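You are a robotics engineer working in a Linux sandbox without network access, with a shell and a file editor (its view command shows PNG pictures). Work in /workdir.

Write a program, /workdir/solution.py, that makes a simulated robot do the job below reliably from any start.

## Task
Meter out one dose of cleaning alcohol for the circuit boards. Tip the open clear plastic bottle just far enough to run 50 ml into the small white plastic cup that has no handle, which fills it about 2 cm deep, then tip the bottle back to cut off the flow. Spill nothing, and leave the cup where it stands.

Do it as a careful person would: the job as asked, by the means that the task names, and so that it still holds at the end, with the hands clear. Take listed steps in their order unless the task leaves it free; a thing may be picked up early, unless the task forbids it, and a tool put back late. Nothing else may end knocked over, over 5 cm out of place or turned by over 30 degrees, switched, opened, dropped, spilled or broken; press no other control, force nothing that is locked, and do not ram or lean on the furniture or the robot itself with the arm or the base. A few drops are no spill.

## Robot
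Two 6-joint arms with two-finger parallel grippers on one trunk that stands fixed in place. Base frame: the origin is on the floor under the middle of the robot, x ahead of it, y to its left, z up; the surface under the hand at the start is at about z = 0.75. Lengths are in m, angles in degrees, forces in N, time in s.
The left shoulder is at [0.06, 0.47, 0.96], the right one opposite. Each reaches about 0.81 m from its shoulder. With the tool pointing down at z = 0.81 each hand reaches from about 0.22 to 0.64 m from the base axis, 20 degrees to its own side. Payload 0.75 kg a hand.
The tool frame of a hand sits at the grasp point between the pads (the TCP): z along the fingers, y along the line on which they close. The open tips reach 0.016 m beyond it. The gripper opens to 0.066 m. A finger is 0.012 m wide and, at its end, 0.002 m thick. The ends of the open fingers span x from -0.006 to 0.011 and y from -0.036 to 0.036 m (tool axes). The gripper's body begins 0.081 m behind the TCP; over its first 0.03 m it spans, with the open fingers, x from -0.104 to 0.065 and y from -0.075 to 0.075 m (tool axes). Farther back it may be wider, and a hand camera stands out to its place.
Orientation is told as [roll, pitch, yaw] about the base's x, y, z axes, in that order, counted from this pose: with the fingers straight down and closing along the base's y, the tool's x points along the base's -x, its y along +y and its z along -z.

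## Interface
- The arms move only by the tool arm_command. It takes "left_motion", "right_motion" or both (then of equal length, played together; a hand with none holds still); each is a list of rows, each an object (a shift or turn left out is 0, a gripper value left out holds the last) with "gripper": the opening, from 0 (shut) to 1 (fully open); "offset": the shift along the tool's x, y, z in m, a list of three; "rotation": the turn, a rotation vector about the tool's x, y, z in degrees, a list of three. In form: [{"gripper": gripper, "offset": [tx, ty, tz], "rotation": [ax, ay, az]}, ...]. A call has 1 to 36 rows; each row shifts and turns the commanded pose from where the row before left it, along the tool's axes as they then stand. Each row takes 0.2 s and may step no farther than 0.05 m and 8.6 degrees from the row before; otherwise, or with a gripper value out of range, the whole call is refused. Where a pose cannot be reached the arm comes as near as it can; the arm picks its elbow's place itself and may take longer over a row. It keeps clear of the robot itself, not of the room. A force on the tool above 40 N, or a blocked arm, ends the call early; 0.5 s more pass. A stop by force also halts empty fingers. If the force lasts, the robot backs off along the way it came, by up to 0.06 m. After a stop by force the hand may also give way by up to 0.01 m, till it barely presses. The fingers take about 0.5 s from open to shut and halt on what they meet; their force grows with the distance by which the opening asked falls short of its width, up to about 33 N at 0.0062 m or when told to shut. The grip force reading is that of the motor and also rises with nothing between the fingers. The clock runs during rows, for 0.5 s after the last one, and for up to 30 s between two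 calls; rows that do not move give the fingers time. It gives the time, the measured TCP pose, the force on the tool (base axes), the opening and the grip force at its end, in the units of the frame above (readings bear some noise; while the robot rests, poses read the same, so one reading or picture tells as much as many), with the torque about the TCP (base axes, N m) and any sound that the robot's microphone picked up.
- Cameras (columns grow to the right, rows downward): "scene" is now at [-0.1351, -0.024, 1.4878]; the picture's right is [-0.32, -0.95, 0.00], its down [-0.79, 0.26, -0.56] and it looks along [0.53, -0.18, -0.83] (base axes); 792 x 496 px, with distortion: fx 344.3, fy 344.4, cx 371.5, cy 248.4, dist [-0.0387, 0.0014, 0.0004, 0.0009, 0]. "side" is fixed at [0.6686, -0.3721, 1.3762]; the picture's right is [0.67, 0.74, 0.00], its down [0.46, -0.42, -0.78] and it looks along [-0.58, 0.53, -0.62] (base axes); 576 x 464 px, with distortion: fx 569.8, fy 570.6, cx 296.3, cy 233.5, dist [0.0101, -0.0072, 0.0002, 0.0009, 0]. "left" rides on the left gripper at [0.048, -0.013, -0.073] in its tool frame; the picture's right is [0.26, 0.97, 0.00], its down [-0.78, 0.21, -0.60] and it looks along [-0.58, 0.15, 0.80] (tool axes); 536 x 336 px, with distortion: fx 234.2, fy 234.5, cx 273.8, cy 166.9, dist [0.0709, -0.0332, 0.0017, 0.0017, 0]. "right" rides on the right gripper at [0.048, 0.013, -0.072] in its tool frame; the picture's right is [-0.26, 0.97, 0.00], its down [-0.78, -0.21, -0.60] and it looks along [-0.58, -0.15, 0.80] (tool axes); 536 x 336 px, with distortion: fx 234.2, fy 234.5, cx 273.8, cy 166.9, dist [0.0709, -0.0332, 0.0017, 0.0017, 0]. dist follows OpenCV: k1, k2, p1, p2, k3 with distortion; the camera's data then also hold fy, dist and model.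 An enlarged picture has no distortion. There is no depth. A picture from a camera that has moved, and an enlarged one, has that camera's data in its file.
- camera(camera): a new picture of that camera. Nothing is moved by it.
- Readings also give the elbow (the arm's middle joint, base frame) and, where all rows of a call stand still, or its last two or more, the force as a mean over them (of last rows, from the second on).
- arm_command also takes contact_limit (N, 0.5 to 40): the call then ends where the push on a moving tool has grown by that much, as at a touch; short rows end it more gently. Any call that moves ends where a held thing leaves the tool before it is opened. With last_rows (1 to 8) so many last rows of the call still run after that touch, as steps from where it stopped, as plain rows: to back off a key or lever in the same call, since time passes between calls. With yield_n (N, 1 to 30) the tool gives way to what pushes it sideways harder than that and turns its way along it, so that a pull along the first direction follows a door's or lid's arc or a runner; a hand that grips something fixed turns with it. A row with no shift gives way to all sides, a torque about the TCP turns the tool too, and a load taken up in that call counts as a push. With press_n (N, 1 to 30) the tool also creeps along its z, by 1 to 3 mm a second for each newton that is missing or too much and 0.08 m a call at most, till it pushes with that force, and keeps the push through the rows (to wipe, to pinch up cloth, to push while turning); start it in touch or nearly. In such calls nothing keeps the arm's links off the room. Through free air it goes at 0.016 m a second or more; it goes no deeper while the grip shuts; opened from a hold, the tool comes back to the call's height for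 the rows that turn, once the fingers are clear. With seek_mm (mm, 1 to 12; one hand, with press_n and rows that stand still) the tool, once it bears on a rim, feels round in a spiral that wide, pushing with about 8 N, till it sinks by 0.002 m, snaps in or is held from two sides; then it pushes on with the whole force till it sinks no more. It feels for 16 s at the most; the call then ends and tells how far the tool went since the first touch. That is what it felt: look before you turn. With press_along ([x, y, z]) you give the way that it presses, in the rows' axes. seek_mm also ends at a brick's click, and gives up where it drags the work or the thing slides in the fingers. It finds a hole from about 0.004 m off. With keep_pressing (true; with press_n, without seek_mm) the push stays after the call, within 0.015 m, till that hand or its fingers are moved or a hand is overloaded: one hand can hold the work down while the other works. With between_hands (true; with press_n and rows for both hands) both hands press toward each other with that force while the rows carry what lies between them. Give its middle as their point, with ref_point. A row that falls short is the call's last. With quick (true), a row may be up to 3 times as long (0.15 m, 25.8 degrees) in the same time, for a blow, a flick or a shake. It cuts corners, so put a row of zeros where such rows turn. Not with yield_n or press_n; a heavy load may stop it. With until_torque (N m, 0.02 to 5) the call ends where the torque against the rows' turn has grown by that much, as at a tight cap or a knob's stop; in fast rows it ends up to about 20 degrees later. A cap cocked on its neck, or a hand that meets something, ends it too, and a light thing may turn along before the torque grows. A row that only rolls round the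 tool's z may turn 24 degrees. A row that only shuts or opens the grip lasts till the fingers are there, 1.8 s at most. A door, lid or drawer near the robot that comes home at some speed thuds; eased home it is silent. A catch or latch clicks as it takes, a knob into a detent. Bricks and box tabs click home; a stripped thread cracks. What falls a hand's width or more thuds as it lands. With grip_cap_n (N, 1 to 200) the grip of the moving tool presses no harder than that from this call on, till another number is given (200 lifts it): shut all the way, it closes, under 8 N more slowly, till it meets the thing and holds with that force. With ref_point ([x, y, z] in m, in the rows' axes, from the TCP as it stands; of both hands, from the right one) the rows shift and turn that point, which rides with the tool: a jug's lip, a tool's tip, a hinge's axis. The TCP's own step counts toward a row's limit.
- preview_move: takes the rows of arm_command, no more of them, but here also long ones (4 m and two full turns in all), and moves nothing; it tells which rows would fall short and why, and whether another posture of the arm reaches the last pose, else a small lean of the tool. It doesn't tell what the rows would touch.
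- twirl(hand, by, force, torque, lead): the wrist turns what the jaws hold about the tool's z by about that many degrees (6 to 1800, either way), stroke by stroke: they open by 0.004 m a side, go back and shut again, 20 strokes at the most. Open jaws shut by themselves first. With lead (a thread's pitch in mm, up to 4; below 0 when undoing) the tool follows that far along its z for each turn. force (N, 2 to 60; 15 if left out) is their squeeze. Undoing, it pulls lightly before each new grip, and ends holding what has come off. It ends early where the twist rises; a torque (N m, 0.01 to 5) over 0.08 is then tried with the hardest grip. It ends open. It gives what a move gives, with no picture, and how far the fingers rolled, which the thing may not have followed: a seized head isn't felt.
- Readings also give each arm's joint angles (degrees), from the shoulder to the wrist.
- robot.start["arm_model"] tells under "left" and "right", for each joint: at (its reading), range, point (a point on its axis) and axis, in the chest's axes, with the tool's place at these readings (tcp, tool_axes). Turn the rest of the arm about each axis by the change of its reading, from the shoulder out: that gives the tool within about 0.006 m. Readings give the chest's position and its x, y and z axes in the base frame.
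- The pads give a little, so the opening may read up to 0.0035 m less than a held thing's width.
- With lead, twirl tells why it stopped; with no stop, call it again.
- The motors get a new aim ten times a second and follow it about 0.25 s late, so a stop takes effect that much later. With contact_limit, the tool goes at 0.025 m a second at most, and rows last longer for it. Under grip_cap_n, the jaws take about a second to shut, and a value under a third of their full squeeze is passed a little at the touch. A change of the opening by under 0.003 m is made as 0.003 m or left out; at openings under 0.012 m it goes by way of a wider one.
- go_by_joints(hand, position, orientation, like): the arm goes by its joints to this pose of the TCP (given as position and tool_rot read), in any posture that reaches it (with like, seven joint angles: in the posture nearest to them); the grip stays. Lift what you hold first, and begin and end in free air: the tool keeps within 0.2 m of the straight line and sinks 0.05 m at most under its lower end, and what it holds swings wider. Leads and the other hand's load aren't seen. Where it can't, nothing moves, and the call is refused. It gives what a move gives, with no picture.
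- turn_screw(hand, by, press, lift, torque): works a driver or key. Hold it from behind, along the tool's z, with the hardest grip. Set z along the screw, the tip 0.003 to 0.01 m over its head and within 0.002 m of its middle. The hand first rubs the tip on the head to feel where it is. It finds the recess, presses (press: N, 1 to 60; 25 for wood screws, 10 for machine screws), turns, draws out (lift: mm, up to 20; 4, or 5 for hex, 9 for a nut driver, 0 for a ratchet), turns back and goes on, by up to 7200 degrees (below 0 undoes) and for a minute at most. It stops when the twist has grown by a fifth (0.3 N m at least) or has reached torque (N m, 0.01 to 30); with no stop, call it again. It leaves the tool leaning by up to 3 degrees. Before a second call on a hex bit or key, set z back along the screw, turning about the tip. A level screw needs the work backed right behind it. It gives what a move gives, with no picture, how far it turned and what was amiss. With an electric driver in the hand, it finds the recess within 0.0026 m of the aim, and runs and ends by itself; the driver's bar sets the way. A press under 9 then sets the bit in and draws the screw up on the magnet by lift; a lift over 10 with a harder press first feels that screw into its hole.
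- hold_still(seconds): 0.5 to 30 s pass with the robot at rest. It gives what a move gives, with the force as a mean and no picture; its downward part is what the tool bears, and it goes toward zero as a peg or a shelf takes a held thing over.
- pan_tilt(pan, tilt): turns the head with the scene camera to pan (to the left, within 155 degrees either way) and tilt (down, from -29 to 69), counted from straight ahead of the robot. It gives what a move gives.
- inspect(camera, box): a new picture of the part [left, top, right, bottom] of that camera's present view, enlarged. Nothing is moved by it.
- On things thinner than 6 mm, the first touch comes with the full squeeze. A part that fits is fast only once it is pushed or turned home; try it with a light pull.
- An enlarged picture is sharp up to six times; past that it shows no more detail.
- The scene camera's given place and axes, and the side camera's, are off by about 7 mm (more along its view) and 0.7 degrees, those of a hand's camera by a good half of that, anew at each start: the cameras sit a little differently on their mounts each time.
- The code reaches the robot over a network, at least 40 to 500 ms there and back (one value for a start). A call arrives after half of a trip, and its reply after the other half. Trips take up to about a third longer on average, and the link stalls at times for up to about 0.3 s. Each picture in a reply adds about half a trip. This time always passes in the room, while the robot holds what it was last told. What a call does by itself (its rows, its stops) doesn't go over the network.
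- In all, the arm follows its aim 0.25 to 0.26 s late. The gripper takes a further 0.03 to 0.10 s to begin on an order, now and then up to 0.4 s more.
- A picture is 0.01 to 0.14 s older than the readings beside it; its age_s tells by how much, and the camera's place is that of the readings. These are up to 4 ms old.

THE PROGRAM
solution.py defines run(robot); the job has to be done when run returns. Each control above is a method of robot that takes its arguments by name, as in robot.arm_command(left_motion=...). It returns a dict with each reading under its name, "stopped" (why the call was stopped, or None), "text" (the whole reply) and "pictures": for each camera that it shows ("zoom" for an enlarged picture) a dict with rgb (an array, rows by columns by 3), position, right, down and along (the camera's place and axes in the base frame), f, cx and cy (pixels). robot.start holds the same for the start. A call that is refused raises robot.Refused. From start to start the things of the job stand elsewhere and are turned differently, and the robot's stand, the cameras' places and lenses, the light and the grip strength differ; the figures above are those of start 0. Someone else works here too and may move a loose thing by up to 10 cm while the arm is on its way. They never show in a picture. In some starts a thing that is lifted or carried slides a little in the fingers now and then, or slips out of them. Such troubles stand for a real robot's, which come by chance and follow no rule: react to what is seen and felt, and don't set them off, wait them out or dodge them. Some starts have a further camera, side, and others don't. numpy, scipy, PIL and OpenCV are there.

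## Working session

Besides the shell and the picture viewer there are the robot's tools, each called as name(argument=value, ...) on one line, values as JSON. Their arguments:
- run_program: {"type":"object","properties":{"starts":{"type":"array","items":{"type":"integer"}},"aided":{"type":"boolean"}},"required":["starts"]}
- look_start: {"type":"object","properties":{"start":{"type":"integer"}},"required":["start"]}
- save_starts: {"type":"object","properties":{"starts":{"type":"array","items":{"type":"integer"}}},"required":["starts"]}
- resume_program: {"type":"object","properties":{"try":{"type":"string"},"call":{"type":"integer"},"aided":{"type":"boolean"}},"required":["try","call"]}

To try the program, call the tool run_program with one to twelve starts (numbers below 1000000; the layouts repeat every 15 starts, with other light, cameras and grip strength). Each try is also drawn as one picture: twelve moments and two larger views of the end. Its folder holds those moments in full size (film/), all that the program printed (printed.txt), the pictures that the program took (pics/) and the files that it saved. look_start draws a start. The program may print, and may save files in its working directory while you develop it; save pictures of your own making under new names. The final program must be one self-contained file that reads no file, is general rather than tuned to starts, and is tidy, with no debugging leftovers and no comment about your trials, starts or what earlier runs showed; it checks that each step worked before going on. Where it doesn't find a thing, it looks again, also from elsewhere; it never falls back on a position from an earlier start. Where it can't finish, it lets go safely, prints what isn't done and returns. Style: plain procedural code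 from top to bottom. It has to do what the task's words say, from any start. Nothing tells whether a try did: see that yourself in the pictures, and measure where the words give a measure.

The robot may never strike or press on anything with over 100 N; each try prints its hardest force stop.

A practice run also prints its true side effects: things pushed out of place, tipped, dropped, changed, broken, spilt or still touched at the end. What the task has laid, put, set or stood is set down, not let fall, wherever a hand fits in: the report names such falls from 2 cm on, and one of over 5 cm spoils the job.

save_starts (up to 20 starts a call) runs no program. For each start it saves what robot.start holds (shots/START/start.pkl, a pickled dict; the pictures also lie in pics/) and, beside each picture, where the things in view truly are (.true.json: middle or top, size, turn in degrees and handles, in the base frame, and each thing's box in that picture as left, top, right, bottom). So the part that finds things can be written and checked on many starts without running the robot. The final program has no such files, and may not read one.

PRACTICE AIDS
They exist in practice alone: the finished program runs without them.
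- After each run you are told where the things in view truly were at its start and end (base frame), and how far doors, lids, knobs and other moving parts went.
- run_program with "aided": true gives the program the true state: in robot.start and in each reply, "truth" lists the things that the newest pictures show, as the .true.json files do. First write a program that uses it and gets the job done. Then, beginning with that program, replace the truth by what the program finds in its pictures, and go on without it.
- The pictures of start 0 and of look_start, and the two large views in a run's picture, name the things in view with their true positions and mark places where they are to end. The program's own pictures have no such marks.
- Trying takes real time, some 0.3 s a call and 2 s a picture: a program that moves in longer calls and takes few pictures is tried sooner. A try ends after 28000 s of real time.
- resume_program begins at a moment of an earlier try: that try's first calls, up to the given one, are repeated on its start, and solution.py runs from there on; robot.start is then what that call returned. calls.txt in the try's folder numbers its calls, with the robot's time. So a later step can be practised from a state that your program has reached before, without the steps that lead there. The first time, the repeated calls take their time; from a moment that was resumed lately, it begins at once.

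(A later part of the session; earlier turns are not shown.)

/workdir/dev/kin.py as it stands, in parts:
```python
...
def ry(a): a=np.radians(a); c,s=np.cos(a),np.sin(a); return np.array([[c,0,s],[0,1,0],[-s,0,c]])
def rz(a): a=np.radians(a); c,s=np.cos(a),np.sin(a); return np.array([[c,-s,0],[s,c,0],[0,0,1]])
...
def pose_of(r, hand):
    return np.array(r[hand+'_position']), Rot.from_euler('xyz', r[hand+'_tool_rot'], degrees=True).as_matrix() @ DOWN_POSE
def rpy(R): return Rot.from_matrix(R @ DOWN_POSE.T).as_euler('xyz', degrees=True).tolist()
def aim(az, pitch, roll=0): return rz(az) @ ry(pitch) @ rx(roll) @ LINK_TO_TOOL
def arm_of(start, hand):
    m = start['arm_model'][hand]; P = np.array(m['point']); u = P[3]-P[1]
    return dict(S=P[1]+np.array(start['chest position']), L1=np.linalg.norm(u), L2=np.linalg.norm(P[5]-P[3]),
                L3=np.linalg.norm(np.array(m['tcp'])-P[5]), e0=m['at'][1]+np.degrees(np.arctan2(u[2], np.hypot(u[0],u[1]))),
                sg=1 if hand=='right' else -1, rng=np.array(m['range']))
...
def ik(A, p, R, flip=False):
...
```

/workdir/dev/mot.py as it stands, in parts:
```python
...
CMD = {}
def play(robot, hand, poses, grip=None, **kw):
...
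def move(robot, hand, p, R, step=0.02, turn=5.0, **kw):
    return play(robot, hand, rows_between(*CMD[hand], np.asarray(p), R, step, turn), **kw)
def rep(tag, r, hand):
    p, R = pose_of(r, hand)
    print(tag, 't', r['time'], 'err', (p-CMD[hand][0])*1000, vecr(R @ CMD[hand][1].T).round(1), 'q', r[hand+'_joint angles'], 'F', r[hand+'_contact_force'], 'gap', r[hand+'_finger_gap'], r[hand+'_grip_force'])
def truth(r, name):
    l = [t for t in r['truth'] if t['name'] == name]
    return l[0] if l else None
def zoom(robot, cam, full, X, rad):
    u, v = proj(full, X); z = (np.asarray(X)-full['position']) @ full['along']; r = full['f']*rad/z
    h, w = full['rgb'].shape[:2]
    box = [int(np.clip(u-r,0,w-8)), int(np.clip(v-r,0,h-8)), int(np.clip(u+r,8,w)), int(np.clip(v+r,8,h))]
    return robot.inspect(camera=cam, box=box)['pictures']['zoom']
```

run_program(starts=[0], aided=true)

```text
start 0: the program ran to its end; ended at 15 s after 19 calls; force stops 0; side effects: none; picture: runs/003_start0/film.png
truly, at the start (base frame, m): alcohol bottle middle [0.4, -0.102, 0.819], turned 129.0 degrees; weighing cup middle [0.35, 0.078, 0.778], turned 63.0 degrees; lid middle [0.4, -0.3, 0.758], turned -90.0 degrees; tester bay spring contact middle [0.542, -0.006, 0.772], slid to -0.0 (shut 0.0, open 0.002); rechargeable cell middle [0.567, 0.073, 0.761], turned -106.0 degrees; cell charger middle [0.575, -0.135, 0.764], turned -95.0 degrees; rechargeable cell middle [0.575, 0.127, 0.761], turned -104.0 degrees; rechargeable cell middle [0.574, 0.097, 0.761], turned -100.0 degrees; test button middle [0.577, -0.039, 0.769], slid to -0.0 (shut 0.0, open 0.003); cell tray middle [0.576, 0.112, 0.755], turned -101.0 degrees; rechargeable cell middle [0.587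, 0.15, 0.761], turned -97.0 degrees; pliers middle [0.55, 0.275, 0.758], turned -76.0 degrees; cell tester middle [0.582, -0.018, 0.764], turned -81.0 degrees; charger switch middle [0.61, -0.172, 0.774], turned to -0.0 degrees (shut 0.0, open 40.0); steel dish middle [0.582, -0.27, 0.766], turned -90.0 degrees; mug middle [0.66, 0.25, 0.797], turned -50.0 degrees
truly, at the end (base frame, m): alcohol bottle middle [0.4, -0.102, 0.819], turned 129.0 degrees; weighing cup middle [0.35, 0.078, 0.778], turned 63.0 degrees; lid middle [0.4, -0.3, 0.758], turned -90.0 degrees; first charger bay spring contact middle [0.54, -0.106, 0.772], slid to -0.0 (shut 0.0, open 0.002); cell charger middle [0.575, -0.135, 0.764], turned -95.0 degrees; tester bay spring contact middle [0.542, -0.006, 0.772], slid to -0.0 (shut 0.0, open 0.002); steel dish middle [0.582, -0.27, 0.766], turned -90.0 degrees; charger switch middle [0.61, -0.172, 0.774], turned to -0.0 degrees (shut 0.0, open 40.0); test button middle [0.577, -0.039, 0.769], slid to -0.0 (shut 0.0, open 0.003); cell tester middle [0.582, -0.018, 0.764], turned -81.0 degrees; rechargeable cell middle [0.567, 0.073, 0.761], turned -106.0 degrees; rechargeable cell middle [0.575, 0.127, 0.761], turned -104.0 degrees; rechargeable cell middle [0.574, 0.097, 0.761], turned -100.0 degrees; circuit board middle [0.555, -0.395, 0.762], turned -86.0 degrees; cell tray middle [0.576, 0.112, 0.755], turned -101.0 degrees; rechargeable cell middle [0.587, 0.15, 0.761], turned -97.0 degrees
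truly, parts that move: tester bay spring contact slides from 0 (shut) to 2 (open) mm: -0 at the start, -0 to -0 on the way, -0 at the end; test button slides from 0 (shut) to 3 (open) mm: -0 at the start, -0 to -0 on the way, -0 at the end; charger switch turns from 0 (shut) to 40 (open) degrees: -0 at the start, -0 to -0 on the way, -0 at the end; keypad double zero key slides from 0 (shut) to 3 (open) mm: -0 at the start, -0 to -0 on the way, -0 at the end; second charger bay spring contact slides from 0 (shut) to 2 (open) mm: -0 at the start, -0 to -0 on the way, -0 at the end; first charger bay spring contact slides from 0 (shut) to 2 (open) mm: -0 at the start, -0 to -0 on the way, -0 at the end
up t 1.0 err [-0.5 -1.1 -3.4] [-0.3  0.3 -0.1] q [51.7, 16.2, 0.0, 72.7, 0.1, 92.2, 51.6] F [-6.7, -10.0, -8.8] gap 0.0661 0.0
up t 1.8 err [-0.4 -0.7 -2.6] [-0.3  0.2 -0.1] q [51.7, 16.2, 0.0, 72.5, 0.1, 92.3, 51.6] F [-8.0, -9.9, -8.4] gap 0.0661 0.1
up t 2.6 err [-0.3 -0.7 -2.4] [-0.2  0.2 -0.1] q [51.7, 16.2, 0.0, 72.5, 0.1, 92.3, 51.6] F [-7.2, -9.6, -7.9] gap 0.0661 0.1
1mm t 3.4 err [-0.2 -0.6 -3.2] [-0.2  0.2 -0.1] q [51.7, 16.2, 0.0, 72.5, 0.0, 92.3, 51.6] F [-5.8, -8.0, -7.0] gap 0.0661 0.1
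1mm t 4.2 err [ 0.1 -0.6 -2.7] [-0.2  0.2 -0.1] q [51.7, 16.2, 0.0, 72.2, 0.0, 92.6, 51.6] F [-8.5, -11.0, -9.1] gap 0.0661 0.1
1mm t 5.0 err [-0.3 -1.1 -3.4] [-0.3  0.3 -0.1] q [51.7, 16.2, 0.0, 72.1, 0.0, 92.8, 51.6] F [-6.2, -9.4, -7.9] gap 0.0661 0.0
1mm t 5.8 err [-0.4 -1.1 -4.1] [-0.4  0.3 -0.1] q [51.7, 16.2, 0.0, 72.1, 0.0, 92.9, 51.6] F [-7.7, -10.5, -10.0] gap 0.0661 0.0
[0.3025 0.1194 0.8946] [55.6639 25.5814  0.     86.7022 -0.77   77.6895 -4.1063]
left t 8.9 err [ 1.004  -1.9994  8.3389] [-0.8 -0.6  0.4] q [55.7, 24.8, 0.0, 86.1, -0.7, 78.1, -3.8] F [3.6, -3.7, 6.5] gap 0.0661 0.1
[  24.5376   11.0961    0.      137.6725  116.6653   46.2937 -149.2528]
pre t 12.5 err [ -1.9024   1.2651 -11.7618] [-0.7  1.5  0.2] q [24.8, 12.9, 0.0, 137.4, 116.5, 46.3, -149.2] F [12.2, 5.0, -10.7] gap 0.0661 0.1
time: 12.5
left_position: [0.3031, 0.1175, 0.9017]
left_tool_rot: [0.1, 9.2, -59.7]
left_contact_force: [1.8, -1.5, 6.3]
left_wrist_torque: [0.2, 0.28, 0.05]
left_finger_gap: 0.0661
left_grip_force: 0.1
left_joint angles: [55.7, 24.9, 0.0, 86.3, -0.7, 78.0, -3.8]
left_elbow: [0.1611, 0.3211, 1.207]

pre0 t 13.3 err [ -1.9024   0.0651 -12.4618] [-0.7  1.5  0.2] q [24.6, 12.9, 0.0, 137.6, 116.5, 46.3, -149.3] F [11.2, 5.0, -9.9] gap 0.0661 0.2
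pre2 t 14.9 err [-4.7017 -3.6844 -3.6833] [-0.7  0.7 -0.2] q [28.3, 25.6, 0.0, 134.3, 128.7, 50.1, -162.2] F [-8.1, -5.8, 7.5] gap 0.0661 0.0
```

```bash
cd /workdir; cat > dev/mont.py <<'EOF'
import sys, glob, numpy as np, cv2
# usage: mont.py out cols width gain files...
out, cols, w, gain = sys.argv[1], int(sys.argv[2]), int(sys.argv[3]), float(sys.argv[4])
ims=[]
for f in sys.argv[5:]:
    im=cv2.imread(f).astype(np.float32)
    g = gain if gain>0 else 235/np.percentile(im,99)
    im=np.clip(im*g,0,255).astype(np.uint8)
    im=cv2.resize(im,(w,int(round(im.shape[0]*w/im.shape[1]))),interpolation=cv2.INTER_AREA if w<im.shape[1] else cv2.INTER_CUBIC)
    p=f.split('/'); cv2.putText(im,(p[-3][:14]+' ' if len(p)>2 else '')+p[-1][:-4],(3,13),0,0.42,(0,255,255),1)
    ims.append(im)
H=max(i.shape[0] for i in ims); rows=(len(ims)+cols-1)//cols
M=np.zeros((rows*H,cols*w,3),np.uint8)
for k,im in enumerate(ims): M[(k//cols)*H:(k//cols)*H+im.shape[0],(k%cols)*w:(k%cols+1)*w]=im
cv2.imwrite(out,M)
EOF
ls runs/003_start0/pics/*.png; python3 dev/mont.py /tmp/m.png 2 700 0 $(ls runs/003_start0/pics/*.png | grep -v 000_)
```

```text
runs/003_start0/pics/000_left.png
runs/003_start0/pics/000_right.png
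runs/003_start0/pics/000_scene.png
runs/003_start0/pics/000_side.png
runs/003_start0/pics/010_left.png
runs/003_start0/pics/011_zoom.png
runs/003_start0/pics/015_right.png
runs/003_start0/pics/016_zoom.png
runs/003_start0/pics/018_right.png
runs/003_start0/pics/019_zoom.png
runs/003_start0/pics/020_side.png
runs/003_start0/pics/021_scene.png
```

View /tmp/m.png

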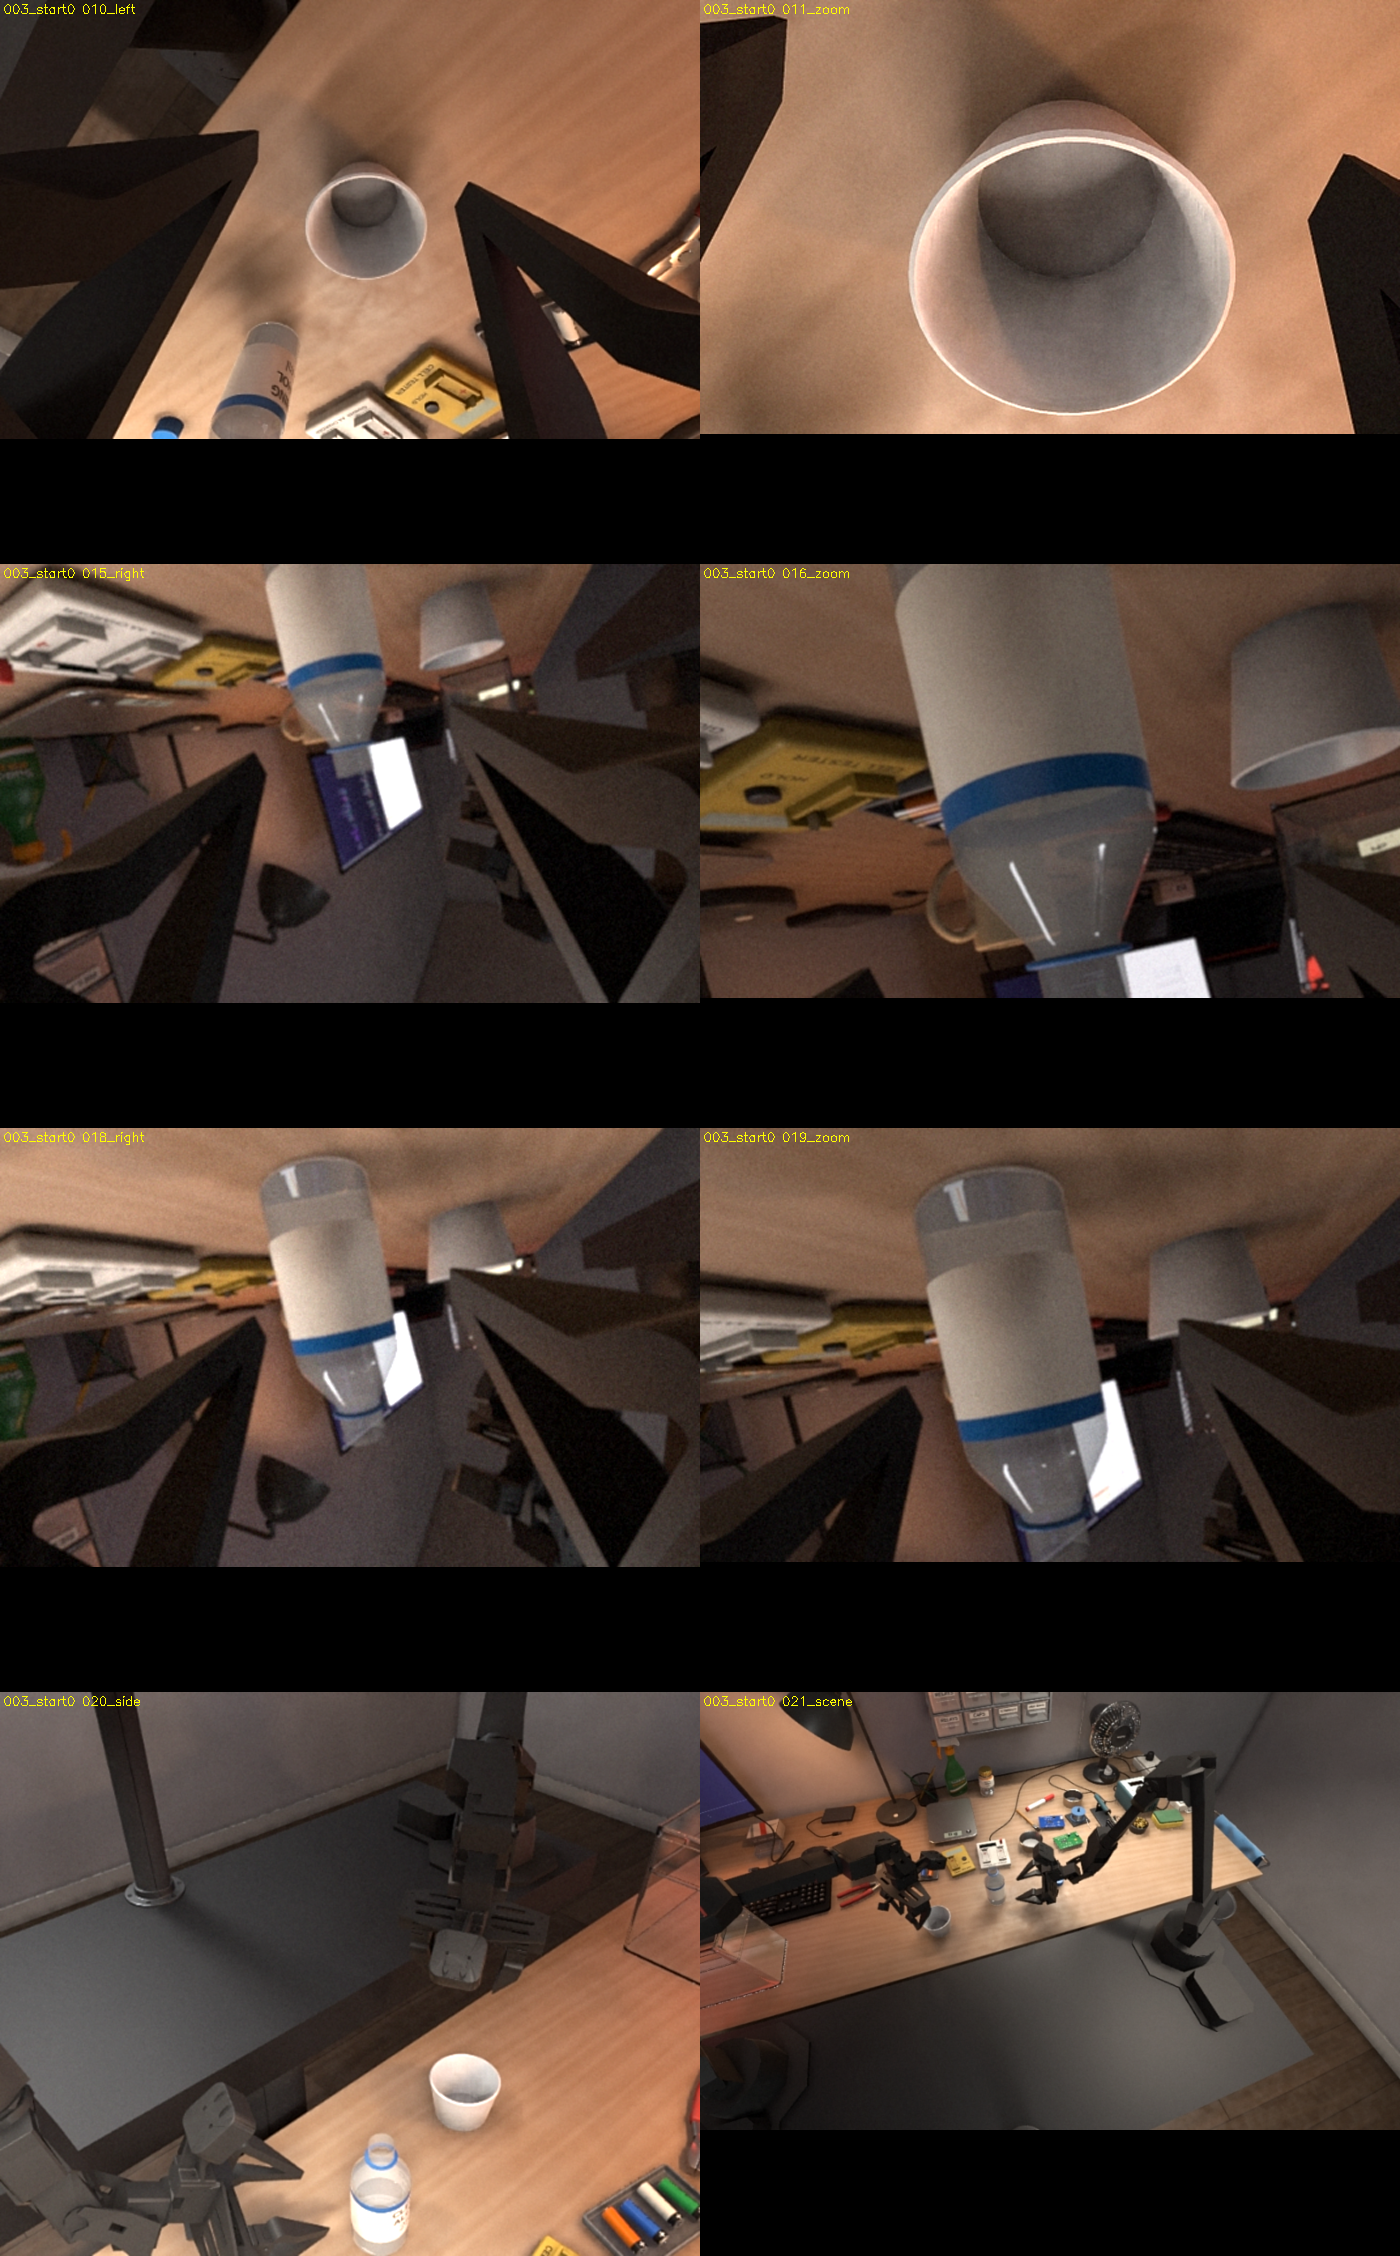

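```bash
cd /workdir/dev; cat > pp.py <<'EOF'
H_B, R_M, HG = 0.138, 0.0125, 0.060
def pour_pose(lip, psi, phi, theta, alpha):
    Rb = rz(psi) @ ry(theta) @ rz(-phi)
    lipb = rz(phi) @ np.array([R_M, 0, H_B])
    return lip + Rb @ (np.array([0,0,HG]) - lipb), Rb @ aim(0, alpha)
def lip_at(C, psi, theta):
    h = np.interp(theta, [0, 45, 65, 80, 95], [0.11, 0.07, 0.048, 0.038, 0.032])
    back = np.interp(theta, [0, 45, 65], [0.07, 0.03, 0.008])
    return np.array([C[0], C[1], 0.806+h]) - rz(psi)[:,0]*back
EOF
cat kin.py pp.py > /tmp/t.py; cat >> /tmp/t.py <<'EOF'
import pickle
np.set_printoptions(precision=1,suppress=True,linewidth=200)
s=pickle.load(open('../shots/0/start.pkl','rb')); A=arm_of(s,'right')
C=np.array([0.35,0.078,0.778])
for psi,phi in ((90,0),(110,30),(120,45),(120,30),(90,45)):
    print(psi,phi)
    for th in (0,30,60,75,90,100):
        p,R=pour_pose(lip_at(C,psi,th),psi,phi,th,25); print('  ',th,ik(A,p,R),p[2]*1000)
EOF
python3 /tmp/t.py
```

```text
90 0
   0 [  44.5   37.     0.   106.5  111.9   44.2 -142.6] 838.0000000000001
   30 [ 49.6  33.    0.   95.8  45.5  31.4 -75.9] 828.0333518381472
   60 [ 56.8  43.4   0.   67.4   3.   65.  -34.4] 831.3253175473055
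   75 [ 59.7  54.5   0.   45.   -5.   89.1 -29.9] 839.2195206439501
   90 None 852.5
   100 None 863.8546547706733
110 30
   0 [  45.5   37.4    0.   105.7  123.9   38.1 -146.6] 838.0000000000001
   30 [ 51.8  32.7   0.   99.4  48.8  12.2 -81.6] 828.0333518381472
   60 [ 61.2  38.    0.   82.2 -25.3  40.7 -18.2] 831.3253175473055
   75 [ 65.   43.6   0.   70.9 -33.   58.8 -18.7] 839.2195206439501
   90 [ 68.3  50.9   0.   57.4 -39.6  76.5 -23.7] 852.5
   100 [ 70.2  57.5   0.   45.5 -44.6  88.5 -29.6] 863.8546547706733
120 45
   0 [  46.7   38.     0.   104.4  131.    34.7 -149.5] 838.0000000000001
   30 [  52.9   34.1    0.   100.5  105.1    4.  -137.9] 828.0333518381472
   60 [ 62.3  37.3   0.   89.3 -51.1  29.3   4.2] 831.3253175473055
   75 [ 66.3  40.8   0.   82.2 -54.7  44.7  -1.2] 839.2195206439501
   90 [ 69.5  45.2   0.   74.6 -58.8  59.1  -8.2] 852.5
   100 [ 71.6  48.7   0.   68.7 -62.   68.2 -13.8] 863.8546547706733
120 30
   0 [  41.7   41.5    0.    96.5  103.8   44.1 -134.2] 838.0000000000001
   30 [ 48.2  36.    0.   93.   53.2  22.3 -95.3] 828.0333518381472
   60 [ 58.6  38.7   0.   80.8 -18.7  37.2 -34.7] 831.3253175473055
   75 [ 63.2  42.8   0.   72.3 -32.   52.4 -29.3] 839.2195206439501
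   90 [ 67.   48.4   0.   62.2 -41.2  67.9 -30.6] 852.5
   100 [ 69.4  53.3   0.   53.9 -46.9  78.1 -34. ] 863.8546547706733
90 45
   0 [  64.4   33.6    0.   114.4 -149.1   35.8  162.6] 838.0000000000001
   30 [ 67.2  32.4   0.  103.7 -81.6  27.6  80.5] 828.0333518381472
   60 [ 71.   41.6   0.   80.8 -48.   56.6  29.8] 831.3253175473055
   75 [ 72.4  48.6   0.   67.  -45.5  73.7  15.6] 839.2195206439501
   90 [ 73.5  57.2   0.   50.7 -47.3  90.9   1.5] 852.5
   100 [ 74.1  65.9   0.   34.4 -51.4 103.2 -10.8] 863.8546547706733
```

```bash
cd /workdir/dev; cat > e2.py <<'EOF'
def settle(robot, hand, p, R, n=2, **kw):
    r = move(robot, hand, p, R, **kw)
    for k in range(n):
        pm, Rm = pose_of(r, hand)
        if np.linalg.norm(pm-p) < 0.002: break
        r = move(robot, hand, CMD[hand][0] + 0.7*(p-pm), R, **kw)
    return r
def run(robot):
    s = robot.start
    B = np.array(truth(s,'alcohol bottle')['centre']); C = np.array(truth(s,'weighing cup')['centre'])
    A = {h: arm_of(s,h) for h in ('left','right')}
    for h in A: CMD[h] = pose_of(s,h)
    robot.pan_tilt(pan=0,tilt=55)
    Rl = aim(-50, 65); pl = C - aim(-50,50)[:,2]*0.28 - Rl @ np.array([0.048,-0.013,-0.072])
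    print(pl, ik(A['left'],pl,Rl))
    r = move(robot,'left',pl,Rl); rep('left',r,'left')
    fl = robot.camera(camera='left')['pictures']['left']
    zoom(robot,'left',fl,C,0.06)
    Rg = aim(80, 25); pg = np.array([B[0],B[1],0.75+HG])
    pre = pg - Rg[:,2]*0.10 + [0,0,0.05]
    q = ik(A['right'],pre,Rg); print(q)
    r = robot.go_by_joints(hand='right',position=pre.tolist(),orientation=rpy(Rg),like=q.tolist()); CMD['right']=(pre,Rg); rep('pre',r,'right')
    fs = robot.camera(camera='scene')['pictures']['scene']; fd = robot.camera(camera='side')['pictures']['side']
    r = settle(robot,'right',pg-Rg[:,2]*0.06,Rg); rep('pre2',r,'right')
    robot.camera(camera='right')
    r = settle(robot,'right',pg,Rg,step=0.006); rep('at',r,'right'); print(truth(r,'alcohol bottle'))
    robot.camera(camera='right'); zoom(robot,'scene',fs,B,0.1)
    r = play(robot,'right',[CMD['right']]*4,grip=0.0,grip_cap_n=20); rep('grip',r,'right'); print(truth(r,'alcohol bottle'))
    robot.camera(camera='right'); zoom(robot,'scene',fs,B,0.1)
    r = move(robot,'right',pg+[0,0,0.035],Rg,step=0.008); rep('lift',r,'right'); print(truth(robot.camera(camera='right'),'alcohol bottle'))
    psi,phi=120,30
    r = move(robot,'right',*pour_pose(lip_at(C,psi,0),psi,phi,0,25),step=0.015,turn=3); rep('by',r,'right')
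    r = play(robot,'right',[pour_pose(lip_at(C,psi,t),psi,phi,t,25) for t in np.arange(2,61,2)]); rep('60',r,'right')
    robot.camera(camera='right'); robot.camera(camera='left'); robot.camera(camera='side'); robot.camera(camera='scene')
    for th in range(62,92,3):
        r = play(robot,'right',[pour_pose(lip_at(C,psi,t),psi,phi,t,25) for t in (th-2,th-1,th)]); rep(str(th),r,'right')
        zoom(robot,'left',fl,C+[0,0,0.02],0.07)
        z=robot.inspect(camera='side',box=[280,200,500,380]); print(truth(z,'alcohol bottle'), truth(z,'weighing cup'))
        zoom(robot,'scene',fs,C+[0,0,0.02],0.08)
    r = play(robot,'right',[pour_pose(lip_at(C,psi,t),psi,phi,t,25) for t in np.arange(87,-1,-3)]); rep('0',r,'right')
    zoom(robot,'left',fl,C,0.06); zoom(robot,'scene',fs,C,0.06)
    r = move(robot,'right',pg+[0,0,0.035],Rg,step=0.015,turn=3)
    r = move(robot,'right',pg,Rg,step=0.005); rep('down',r,'right')
    r = play(robot,'right',[CMD['right']]*3,grip=1.0)
    r = move(robot,'right',pg-Rg[:,2]*0.08,Rg,step=0.01)
    zoom(robot,'scene',fs,B,0.1)
EOF
cat kin.py mot.py pp.py e2.py > ../solution.py
```

```text
(no output)
```

run_program(starts=[0], aided=true)

```text
start 0: the program ran to its end; ended at 60 s after 75 calls; force stops 0; side effects: none; picture: runs/004_start0/film.png
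truly, at the start (base frame, m): alcohol bottle middle [0.4, -0.102, 0.819], turned 129.0 degrees; weighing cup middle [0.35, 0.078, 0.778], turned 63.0 degrees; lid middle [0.4, -0.3, 0.758], turned -90.0 degrees; tester bay spring contact middle [0.542, -0.006, 0.772], slid to -0.0 (shut 0.0, open 0.002); rechargeable cell middle [0.567, 0.073, 0.761], turned -106.0 degrees; cell charger middle [0.575, -0.135, 0.764], turned -95.0 degrees; rechargeable cell middle [0.575, 0.127, 0.761], turned -104.0 degrees; rechargeable cell middle [0.574, 0.097, 0.761], turned -100.0 degrees; test button middle [0.577, -0.039, 0.769], slid to -0.0 (shut 0.0, open 0.003); cell tray middle [0.576, 0.112, 0.755], turned -101.0 degrees; rechargeable cell middle [0.587, 0.15, 0.761], turned -97.0 degrees; pliers middle [0.55, 0.275, 0.758], turned -76.0 degrees; cell tester middle [0.582, -0.018, 0.764], turned -81.0 degrees; charger switch middle [0.61, -0.172, 0.774], turned to -0.0 degrees (shut 0.0, open 40.0); steel dish middle [0.582, -0.27, 0.766], turned -90.0 degrees; mug middle [0.66, 0.25, 0.797], turned -50.0 degrees
truly, at the end (base frame, m): alcohol bottle middle [0.392, -0.079, 0.819], turned 130.0 degrees; weighing cup middle [0.336, 0.09, 0.778], turned 60.0 degrees; lid middle [0.4, -0.3, 0.758], turned -90.0 degrees; second charger bay spring contact middle [0.535, -0.158, 0.772], slid to -0.0 (shut 0.0, open 0.002); first charger bay spring contact middle [0.54, -0.106, 0.772], slid to -0.0 (shut 0.0, open 0.002); cell charger middle [0.575, -0.135, 0.764], turned -95.0 degrees; steel dish middle [0.582, -0.27, 0.766], turned -90.0 degrees; charger switch middle [0.61, -0.172, 0.774], turned to -0.0 degrees (shut 0.0, open 40.0); tester bay spring contact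 middle [0.542, -0.006, 0.772], slid to -0.0 (shut 0.0, open 0.002); test button middle [0.577, -0.039, 0.769], slid to -0.0 (shut 0.0, open 0.003); cell tester middle [0.582, -0.018, 0.764], turned -81.0 degrees; circuit board middle [0.555, -0.395, 0.762], turned -86.0 degrees; rechargeable cell middle [0.567, 0.073, 0.761], turned -106.0 degrees; pliers middle [0.55, 0.275, 0.758], turned -76.0 degrees; rechargeable cell middle [0.575, 0.127, 0.761], turned -104.0 degrees; rechargeable cell middle [0.574, 0.097, 0.761], turned -100.0 degrees
truly, parts that move: tester bay spring contact slides from 0 (shut) to 2 (open) mm: -0 at the start, -0 to -0 on the way, -0 at the end; test button slides from 0 (shut) to 3 (open) mm: -0 at the start, -0 to -0 on the way, -0 at the end; charger switch turns from 0 (shut) to 40 (open) degrees: -0 at the start, -0 to -0 on the way, -0 at the end; keypad double zero key slides from 0 (shut) to 3 (open) mm: -0 at the start, -0 to -0 on the way, -0 at the end; kitchen scale tare button slides from 0 (shut) to 2 (open) mm: -0 at the start, -0 to -0 on the way, -0 at the end; first charger bay spring contact slides from 0 (shut) to 2 (open) mm: -0 at the start, -0 to -0 on the way, -0 at the end; second charger bay spring contact slides from 0 (shut) to 2 (open) mm: -0 at the start, -0 to -0 on the way, -0 at the end
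0.349, 0.08, 0.778], 'size': [0.08, 0.078, 0.056], 'yaw': 63.0, 'tilt': 0, 'foot_top_z': [0.75, 0.806]}
77 t 38.2 err [-3.0064 -5.818  -9.6334] [-0.7  0.9 -0.1] q [63.6, 43.5, 0.0, 72.5, -32.9, 54.0, -29.1] F [-9.3, -21.0, 1.4] gap 0.054 18.7
{'name': 'alcohol bottle', 'centre': [0.377, 0.027, 0.829], 'size': [0.056, 0.056, 0.138], 'yaw': 170.0, 'tilt': 67, 'foot_top_z': [0.77, 0.888]} {'name': 'weighing cup', 'centre': [0.349, 0.08, 0.778], 'size': [0.08, 0.078, 0.056], 'yaw': 63.0, 'tilt': 0, 'foot_top_z': [0.75, 0.806]}
80 t 39.8 err [-1.7928 -5.2683 -9.3655] [-0.9  1.2 -0.3] q [64.2, 44.9, 0.0, 69.9, -34.5, 57.6, -29.4] F [-9.0, -21.5, 1.7] gap 0.054 19.0
{'name': 'alcohol bottle', 'centre': [0.379, 0.027, 0.83], 'size': [0.056, 0.056, 0.138], 'yaw': 175.0, 'tilt': 70, 'foot_top_z': [0.773, 0.886]} {'name': 'weighing cup', 'centre': [0.349, 0.08, 0.778], 'size': [0.08, 0.078, 0.056], 'yaw': 63.0, 'tilt': 0, 'foot_top_z': [0.75, 0.806]}
83 t 41.5 err [-2.071 -5.106 -8.801] [-0.9  1.  -0.5] q [65.1, 46.0, 0.0, 67.9, -36.5, 60.9, -29.5] F [-7.3, -17.2, 1.7] gap 0.054 19.5
{'name': 'alcohol bottle', 'centre': [0.379, 0.027, 0.832], 'size': [0.056, 0.056, 0.138], 'yaw': 180.0, 'tilt': 73, 'foot_top_z': [0.778, 0.886]} {'name': 'weighing cup', 'centre': [0.349, 0.08, 0.778], 'size': [0.08, 0.078, 0.056], 'yaw': 63.0, 'tilt': 0, 'foot_top_z': [0.75, 0.806]}
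86 t 43.1 err [-2.441  -5.1312 -9.6285] [-0.9  0.9 -0.1] q [65.9, 47.0, 0.0, 66.3, -38.6, 63.5, -29.7] F [-8.4, -22.9, 1.2] gap 0.054 18.5
{'name': 'alcohol bottle', 'centre': [0.378, 0.027, 0.833], 'size': [0.056, 0.056, 0.138], 'yaw': -174.0, 'tilt': 77, 'foot_top_z': [0.782, 0.883]} {'name': 'weighing cup', 'centre': [0.349, 0.08, 0.778], 'size': [0.08, 0.078, 0.056], 'yaw': 63.0, 'tilt': 0, 'foot_top_z': [0.75, 0.806]}
89 t 44.6 err [-1.1031 -5.3432 -9.6368] [-0.8  1.2 -0.4] q [66.5, 48.3, 0.0, 63.8, -39.9, 66.8, -30.5] F [-9.7, -24.3, 1.6] gap 0.054 19.5
{'name': 'alcohol bottle', 'centre': [0.379, 0.027, 0.834], 'size': [0.056, 0.056, 0.138], 'yaw': -168.0, 'tilt': 79, 'foot_top_z': [0.786, 0.882]} {'name': 'weighing cup', 'centre': [0.349, 0.08, 0.778], 'size': [0.08, 0.078, 0.056], 'yaw': 63.0, 'tilt': 0, 'foot_top_z': [0.75, 0.806]}
0 t 51.6 err [-1.35   -0.1529 -4.2   ] [-1.  -0.2  0. ] q [42.0, 41.6, 0.0, 96.6, 103.1, 43.2, -133.9] F [3.0, 3.7, 4.4] gap 0.0538 17.7
down t 56.2 err [-3.  -0.4  2.2] [0.1 0.2 0.1] q [31.7, 36.6, 0.0, 117.1, 117.4, 49.9, -154.1] F [-9.5, -6.5, 13.0] gap 0.0538 18.0
```

```bash
cd /workdir; cut -c1-150 runs/004_start0/printed.txt | head -28; ls runs/004_start0/pics/*.png | xargs -n1 basename | tr '\n' ' '
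```

```text
[0.2918 0.1676 0.9475] [ 53.223   -5.7307   0.     122.7072  -2.2079  38.0789   4.6599]
left t 4.3 err [ 0.6086 -0.8947 -3.524 ] [ 0.6  0.4 -0.1] q [53.3, -4.9, 0.0, 122.3, -2.3, 38.4, 4.7] F [8.3, -12.9, 1.5] gap 0.0661 0.1
[  18.9529   15.6872    0.      129.503    98.5319   53.3129 -141.472 ]
pre t 7.8 err [-1.4621  0.8539 -5.7618] [-0.4  0.9  0.5] q [19.1, 16.5, 0.0, 129.2, 97.8, 53.3, -140.9] F [7.7, 1.9, -0.9] gap 0.0661 0.1
pre2 t 11.0 err [-3.7675 -2.3144 -6.887 ] [-0.5  1.1 -0.1] q [24.5, 29.8, 0.0, 124.7, 109.8, 52.4, -152.3] F [-10.4, -4.6, 3.1] gap 0.0661 0.1
at t 15.4 err [-4.45 -3.37 -5.94] [-0.6  0.9  0. ] q [31.7, 37.2, 0.0, 116.4, 116.6, 49.1, -153.0] F [-10.3, -6.8, 6.2] gap 0.0661 0.1
{'name': 'alcohol bottle', 'centre': [0.393, -0.093, 0.819], 'size': [0.056, 0.056, 0.138], 'yaw': 140.0, 'tilt': 0, 'foot_top_z': [0.75, 0.888]}
grip t 17.5 err [-3.65 -2.67 -5.54] [-0.6  0.9  0. ] q [31.7, 37.2, 0.0, 116.1, 116.4, 49.0, -152.7] F [-6.4, -5.6, 4.9] gap 0.0552 19.0
{'name': 'alcohol bottle', 'centre': [0.391, -0.092, 0.819], 'size': [0.056, 0.056, 0.138], 'yaw': 140.0, 'tilt': 0, 'foot_top_z': [0.75, 0.888]}
lift t 19.1 err [ -4.   -2.1 -20.2] [-1.4  1.8  0.1] q [31.6, 33.7, 0.0, 117.3, 113.4, 47.5, -148.4] F [10.8, 7.7, -14.3] gap 0.0552 19.2
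{'name': 'alcohol bottle', 'centre': [0.388, -0.094, 0.836], 'size': [0.056, 0.056, 0.138], 'yaw': 140.0, 'tilt': 1, 'foot_top_z': [0.766, 0.905]}
by t 21.4 err [-3.85   -5.3529 -7.3   ] [-0.9  0.7 -0.1] q [41.6, 41.5, 0.0, 97.8, 103.6, 44.1, -134.3] F [-11.0, -11.9, 5.2] gap 0.0552 19.5
60 t 28.6 err [-2.95   -5.396  -9.2253] [-0.9  0.6  0. ] q [58.6, 39.0, 0.0, 81.9, -18.8, 37.0, -34.6] F [-9.5, -18.5, 1.9] gap 0.054 18.3
62 t 30.4 err [-2.8192 -5.9886 -9.8181] [-0.9  0.8 -0.1] q [59.2, 39.6, 0.0, 80.8, -20.8, 39.0, -33.3] F [-9.4, -17.9, 0.5] gap 0.054 18.8
{'name': 'alcohol bottle', 'centre': [0.376, 0.026, 0.826], 'size': [0.056, 0.056, 0.138], 'yaw': 156.0, 'tilt': 53, 'foot_top_z': [0.756, 0.895]} {'n
65 t 32.0 err [-2.2874 -5.3757 -8.8646] [-0.7  0.8  0.2] q [60.3, 40.4, 0.0, 78.9, -23.6, 41.9, -32.0] F [-8.7, -17.9, 2.9] gap 0.054 18.7
{'name': 'alcohol bottle', 'centre': [0.376, 0.029, 0.826], 'size': [0.056, 0.056, 0.138], 'yaw': 158.0, 'tilt': 56, 'foot_top_z': [0.759, 0.893]} {'n
68 t 33.5 err [-2.8015 -5.5853 -9.1705] [-1.1  0.7 -0.1] q [61.2, 41.2, 0.0, 77.2, -26.5, 45.4, -30.5] F [-8.1, -19.2, 0.6] gap 0.054 18.9
{'name': 'alcohol bottle', 'centre': [0.376, 0.028, 0.826], 'size': [0.056, 0.056, 0.138], 'yaw': 161.0, 'tilt': 59, 'foot_top_z': [0.761, 0.892]} {'n
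71 t 35.1 err [-3.71   -6.2777 -9.4247] [-0.7  1.1  0. ] q [61.9, 41.7, 0.0, 76.0, -28.5, 47.9, -30.1] F [-10.0, -19.5, 0.4] gap 0.054 19.2
{'name': 'alcohol bottle', 'centre': [0.376, 0.027, 0.827], 'size': [0.056, 0.056, 0.138], 'yaw': 163.0, 'tilt': 61, 'foot_top_z': [0.763, 0.891]} {'n
74 t 36.7 err [-3.1119 -5.9547 -9.1161] [-1.   1.  -0.2] q [62.7, 42.7, 0.0, 74.0, -30.7, 51.4, -29.6] F [-9.6, -20.1, 0.4] gap 0.054 19.1
{'name': 'alcohol bottle', 'centre': [0.377, 0.027, 0.828], 'size': [0.056, 0.056, 0.138], 'yaw': 167.0, 'tilt': 65, 'foot_top_z': [0.766, 0.889]} {'n
77 t 38.2 err [-3.0064 -5.818  -9.6334] [-0.7  0.9 -0.1] q [63.6, 43.5, 0.0, 72.5, -32.9, 54.0, -29.1] F [-9.3, -21.0, 1.4] gap 0.054 18.7
{'name': 'alcohol bottle', 'centre': [0.377, 0.027, 0.829], 'size': [0.056, 0.056, 0.138], 'yaw': 170.0, 'tilt': 67, 'foot_top_z': [0.77, 0.888]} {'na
80 t 39.8 err [-1.7928 -5.2683 -9.3655] [-0.9  1.2 -0.3] q [64.2, 44.9, 0.0, 69.9, -34.5, 57.6, -29.4] F [-9.0, -21.5, 1.7] gap 0.054 19.0
{'name': 'alcohol bottle', 'centre': [0.379, 0.027, 0.83], 'size': [0.056, 0.056, 0.138], 'yaw': 175.0, 'tilt': 70, 'foot_top_z': [0.773, 0.886]} {'na
83 t 41.5 err [-2.071 -5.106 -8.801] [-0.9  1.  -0.5] q [65.1, 46.0, 0.0, 67.9, -36.5, 60.9, -29.5] F [-7.3, -17.2, 1.7] gap 0.054 19.5
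000_left.png 000_right.png 000_scene.png 000_side.png 003_left.png 004_zoom.png 007_scene.png 008_side.png 012_right.png 017_right.png 018_zoom.png 020_right.png 021_zoom.png 024_right.png 028_right.png 029_left.png 030_side.png 031_scene.png 033_zoom.png 034_zoom.png 035_zoom.png 037_zoom.png 038_zoom.png 039_zoom.png 041_zoom.png 042_zoom.png 043_zoom.png 046_zoom.png 047_zoom.png 048_zoom.png 050_zoom.png 051_zoom.png 052_zoom.png 054_zoom.png 055_zoom.png 056_zoom.png 058_zoom.png 059_zoom.png 060_zoom.png 063_zoom.png 064_zoom.png 065_zoom.png 067_zoom.png 068_zoom.png 069_zoom.png 071_zoom.png 072_zoom.png 073_zoom.png 076_zoom.png 077_zoom.png 083_zoom.png 
```

```bash
cd /workdir; P=runs/004_start0/pics; python3 dev/mont.py /tmp/m.png 3 500 0 $P/012_right.png $P/017_right.png $P/018_zoom.png $P/020_right.png $P/028_right.png $P/029_left.png $P/031_scene.png $P/071_zoom.png $P/072_zoom.png $P/073_zoom.png $P/076_zoom.png $P/077_zoom.png
```

```text
(no output)
```

View /tmp/m.png

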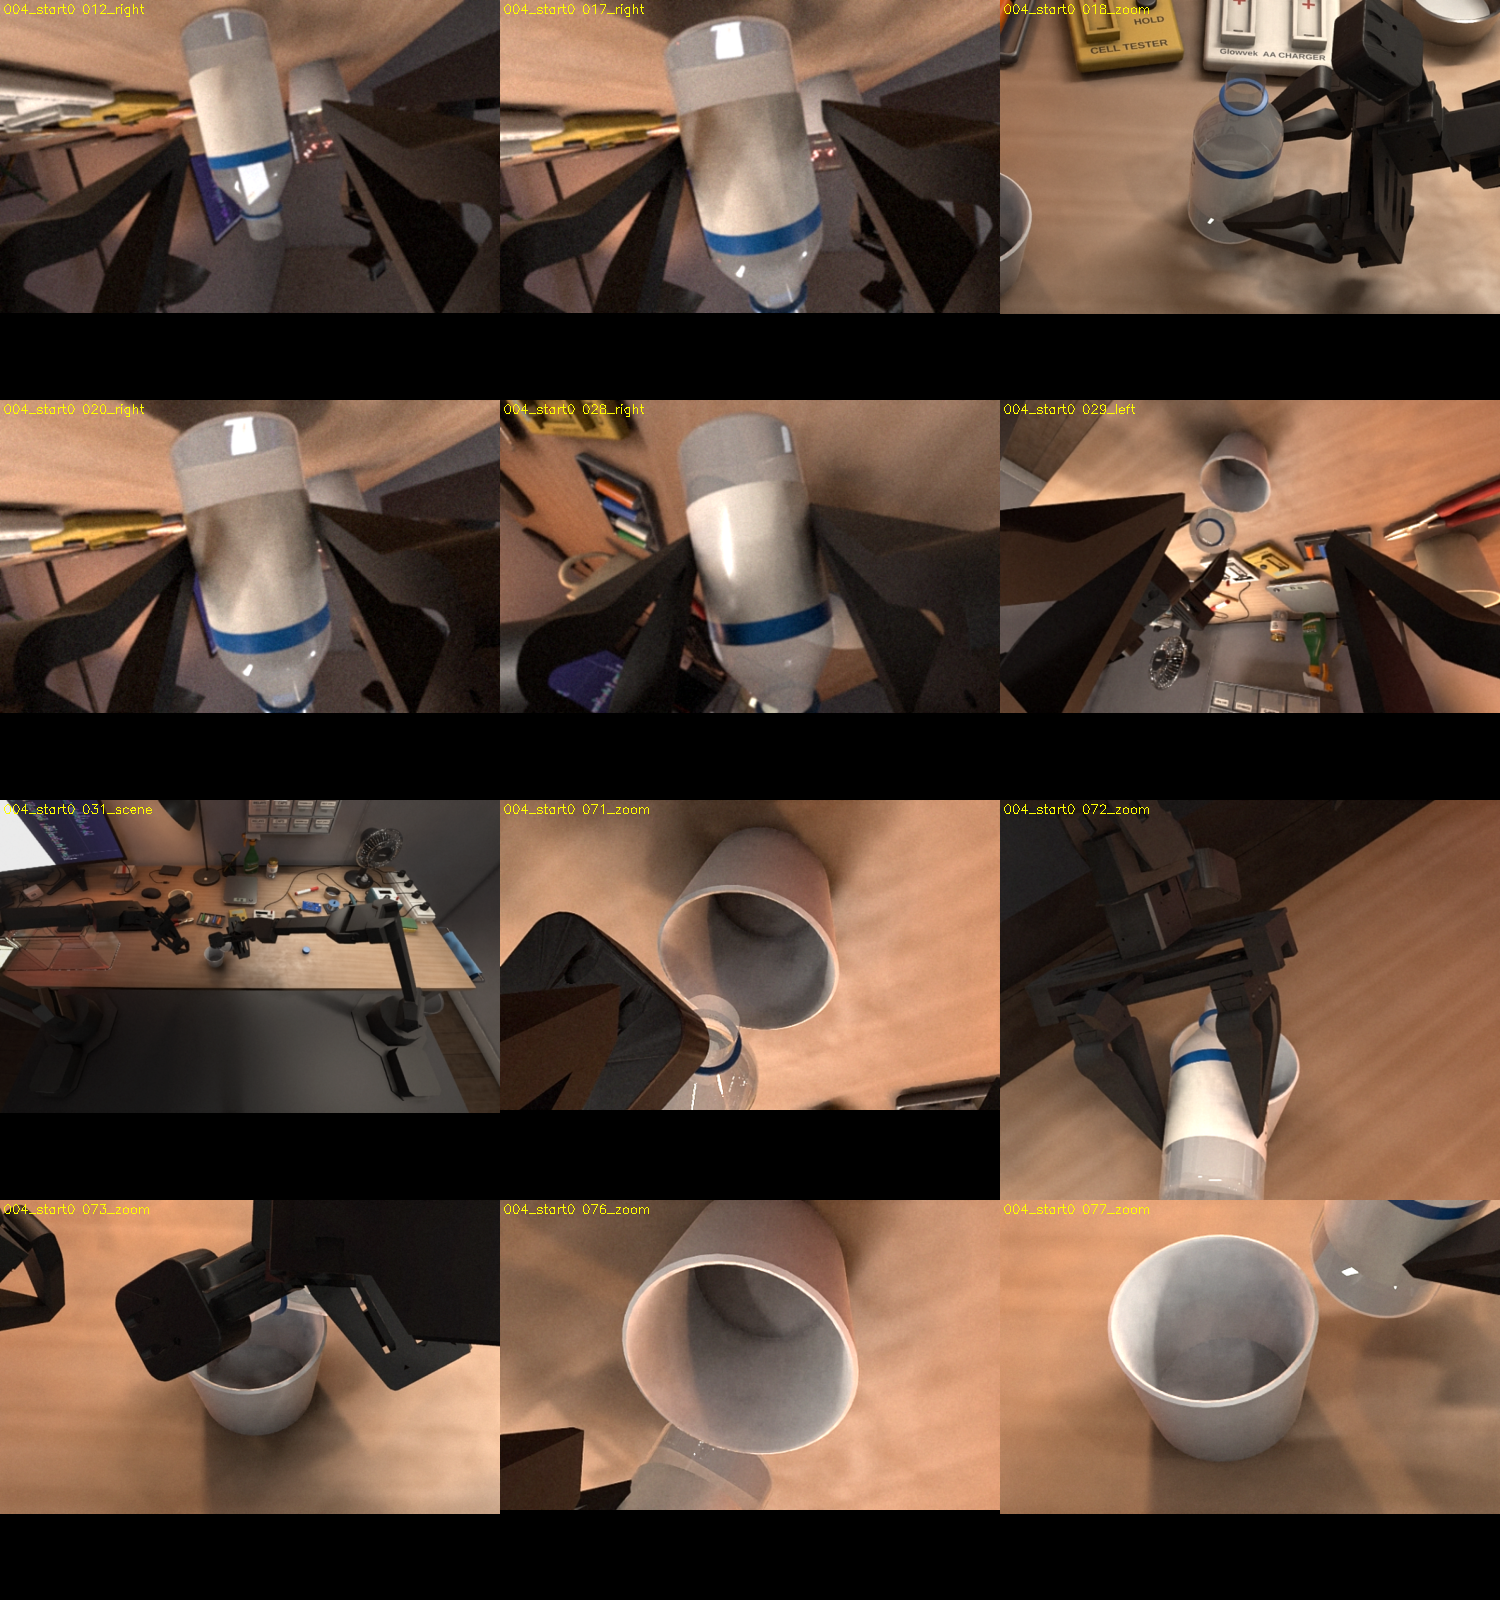

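```bash
cd /workdir/dev; python3 - <<'EOF'
s=open('pp.py').read()
s=s.replace("[0.11, 0.07, 0.048, 0.038, 0.032]","[0.135, 0.10, 0.068, 0.052, 0.045]").replace("[0.07, 0.03, 0.008]","[0.09, 0.035, 0.0]")
open('pp.py','w').write(s)
s=open('e2.py').read()
s=s.replace("pg = np.array([B[0],B[1],0.75+HG])","pg = np.array([B[0]+0.008,B[1],0.75+HG+0.004])")
s=s.replace("Rl = aim(-50, 65); pl = C - aim(-50,50)[:,2]*0.28","Rl = aim(-30, 75); pl = C - aim(-30,57)[:,2]*0.28")
s=s.replace("psi,phi=120,30","psi,phi=125,45").replace("range(62,92,3)","range(62,99,3)").replace("np.arange(87,-1,-3)","np.arange(96,-1,-3)")
s=s.replace("        zoom(robot,'left',fl,C+[0,0,0.02],0.07)\n","        if th<74: continue\n        z=zoom(robot,'left',fl,C+[0,0,0.02],0.07); print(truth(robot.hold_still(seconds=1),'alcohol bottle'))\n")
s=s.replace("        z=robot.inspect(camera='side',box=[280,200,500,380]); print(truth(z,'alcohol bottle'), truth(z,'weighing cup'))\n","")
s=s.replace("zoom(robot,'scene',fs,C,0.06)\n","zoom(robot,'scene',fs,C,0.06); zoom(robot,'side',fd,C,0.06)\n")
s=s.replace("    fs = robot","    zoom(robot,'left',fl,C,0.06)\n    fs = robot")
open('e2.py','w').write(s)
EOF
cat kin.py mot.py pp.py e2.py > ../solution.py
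```

```text
(no output)
```

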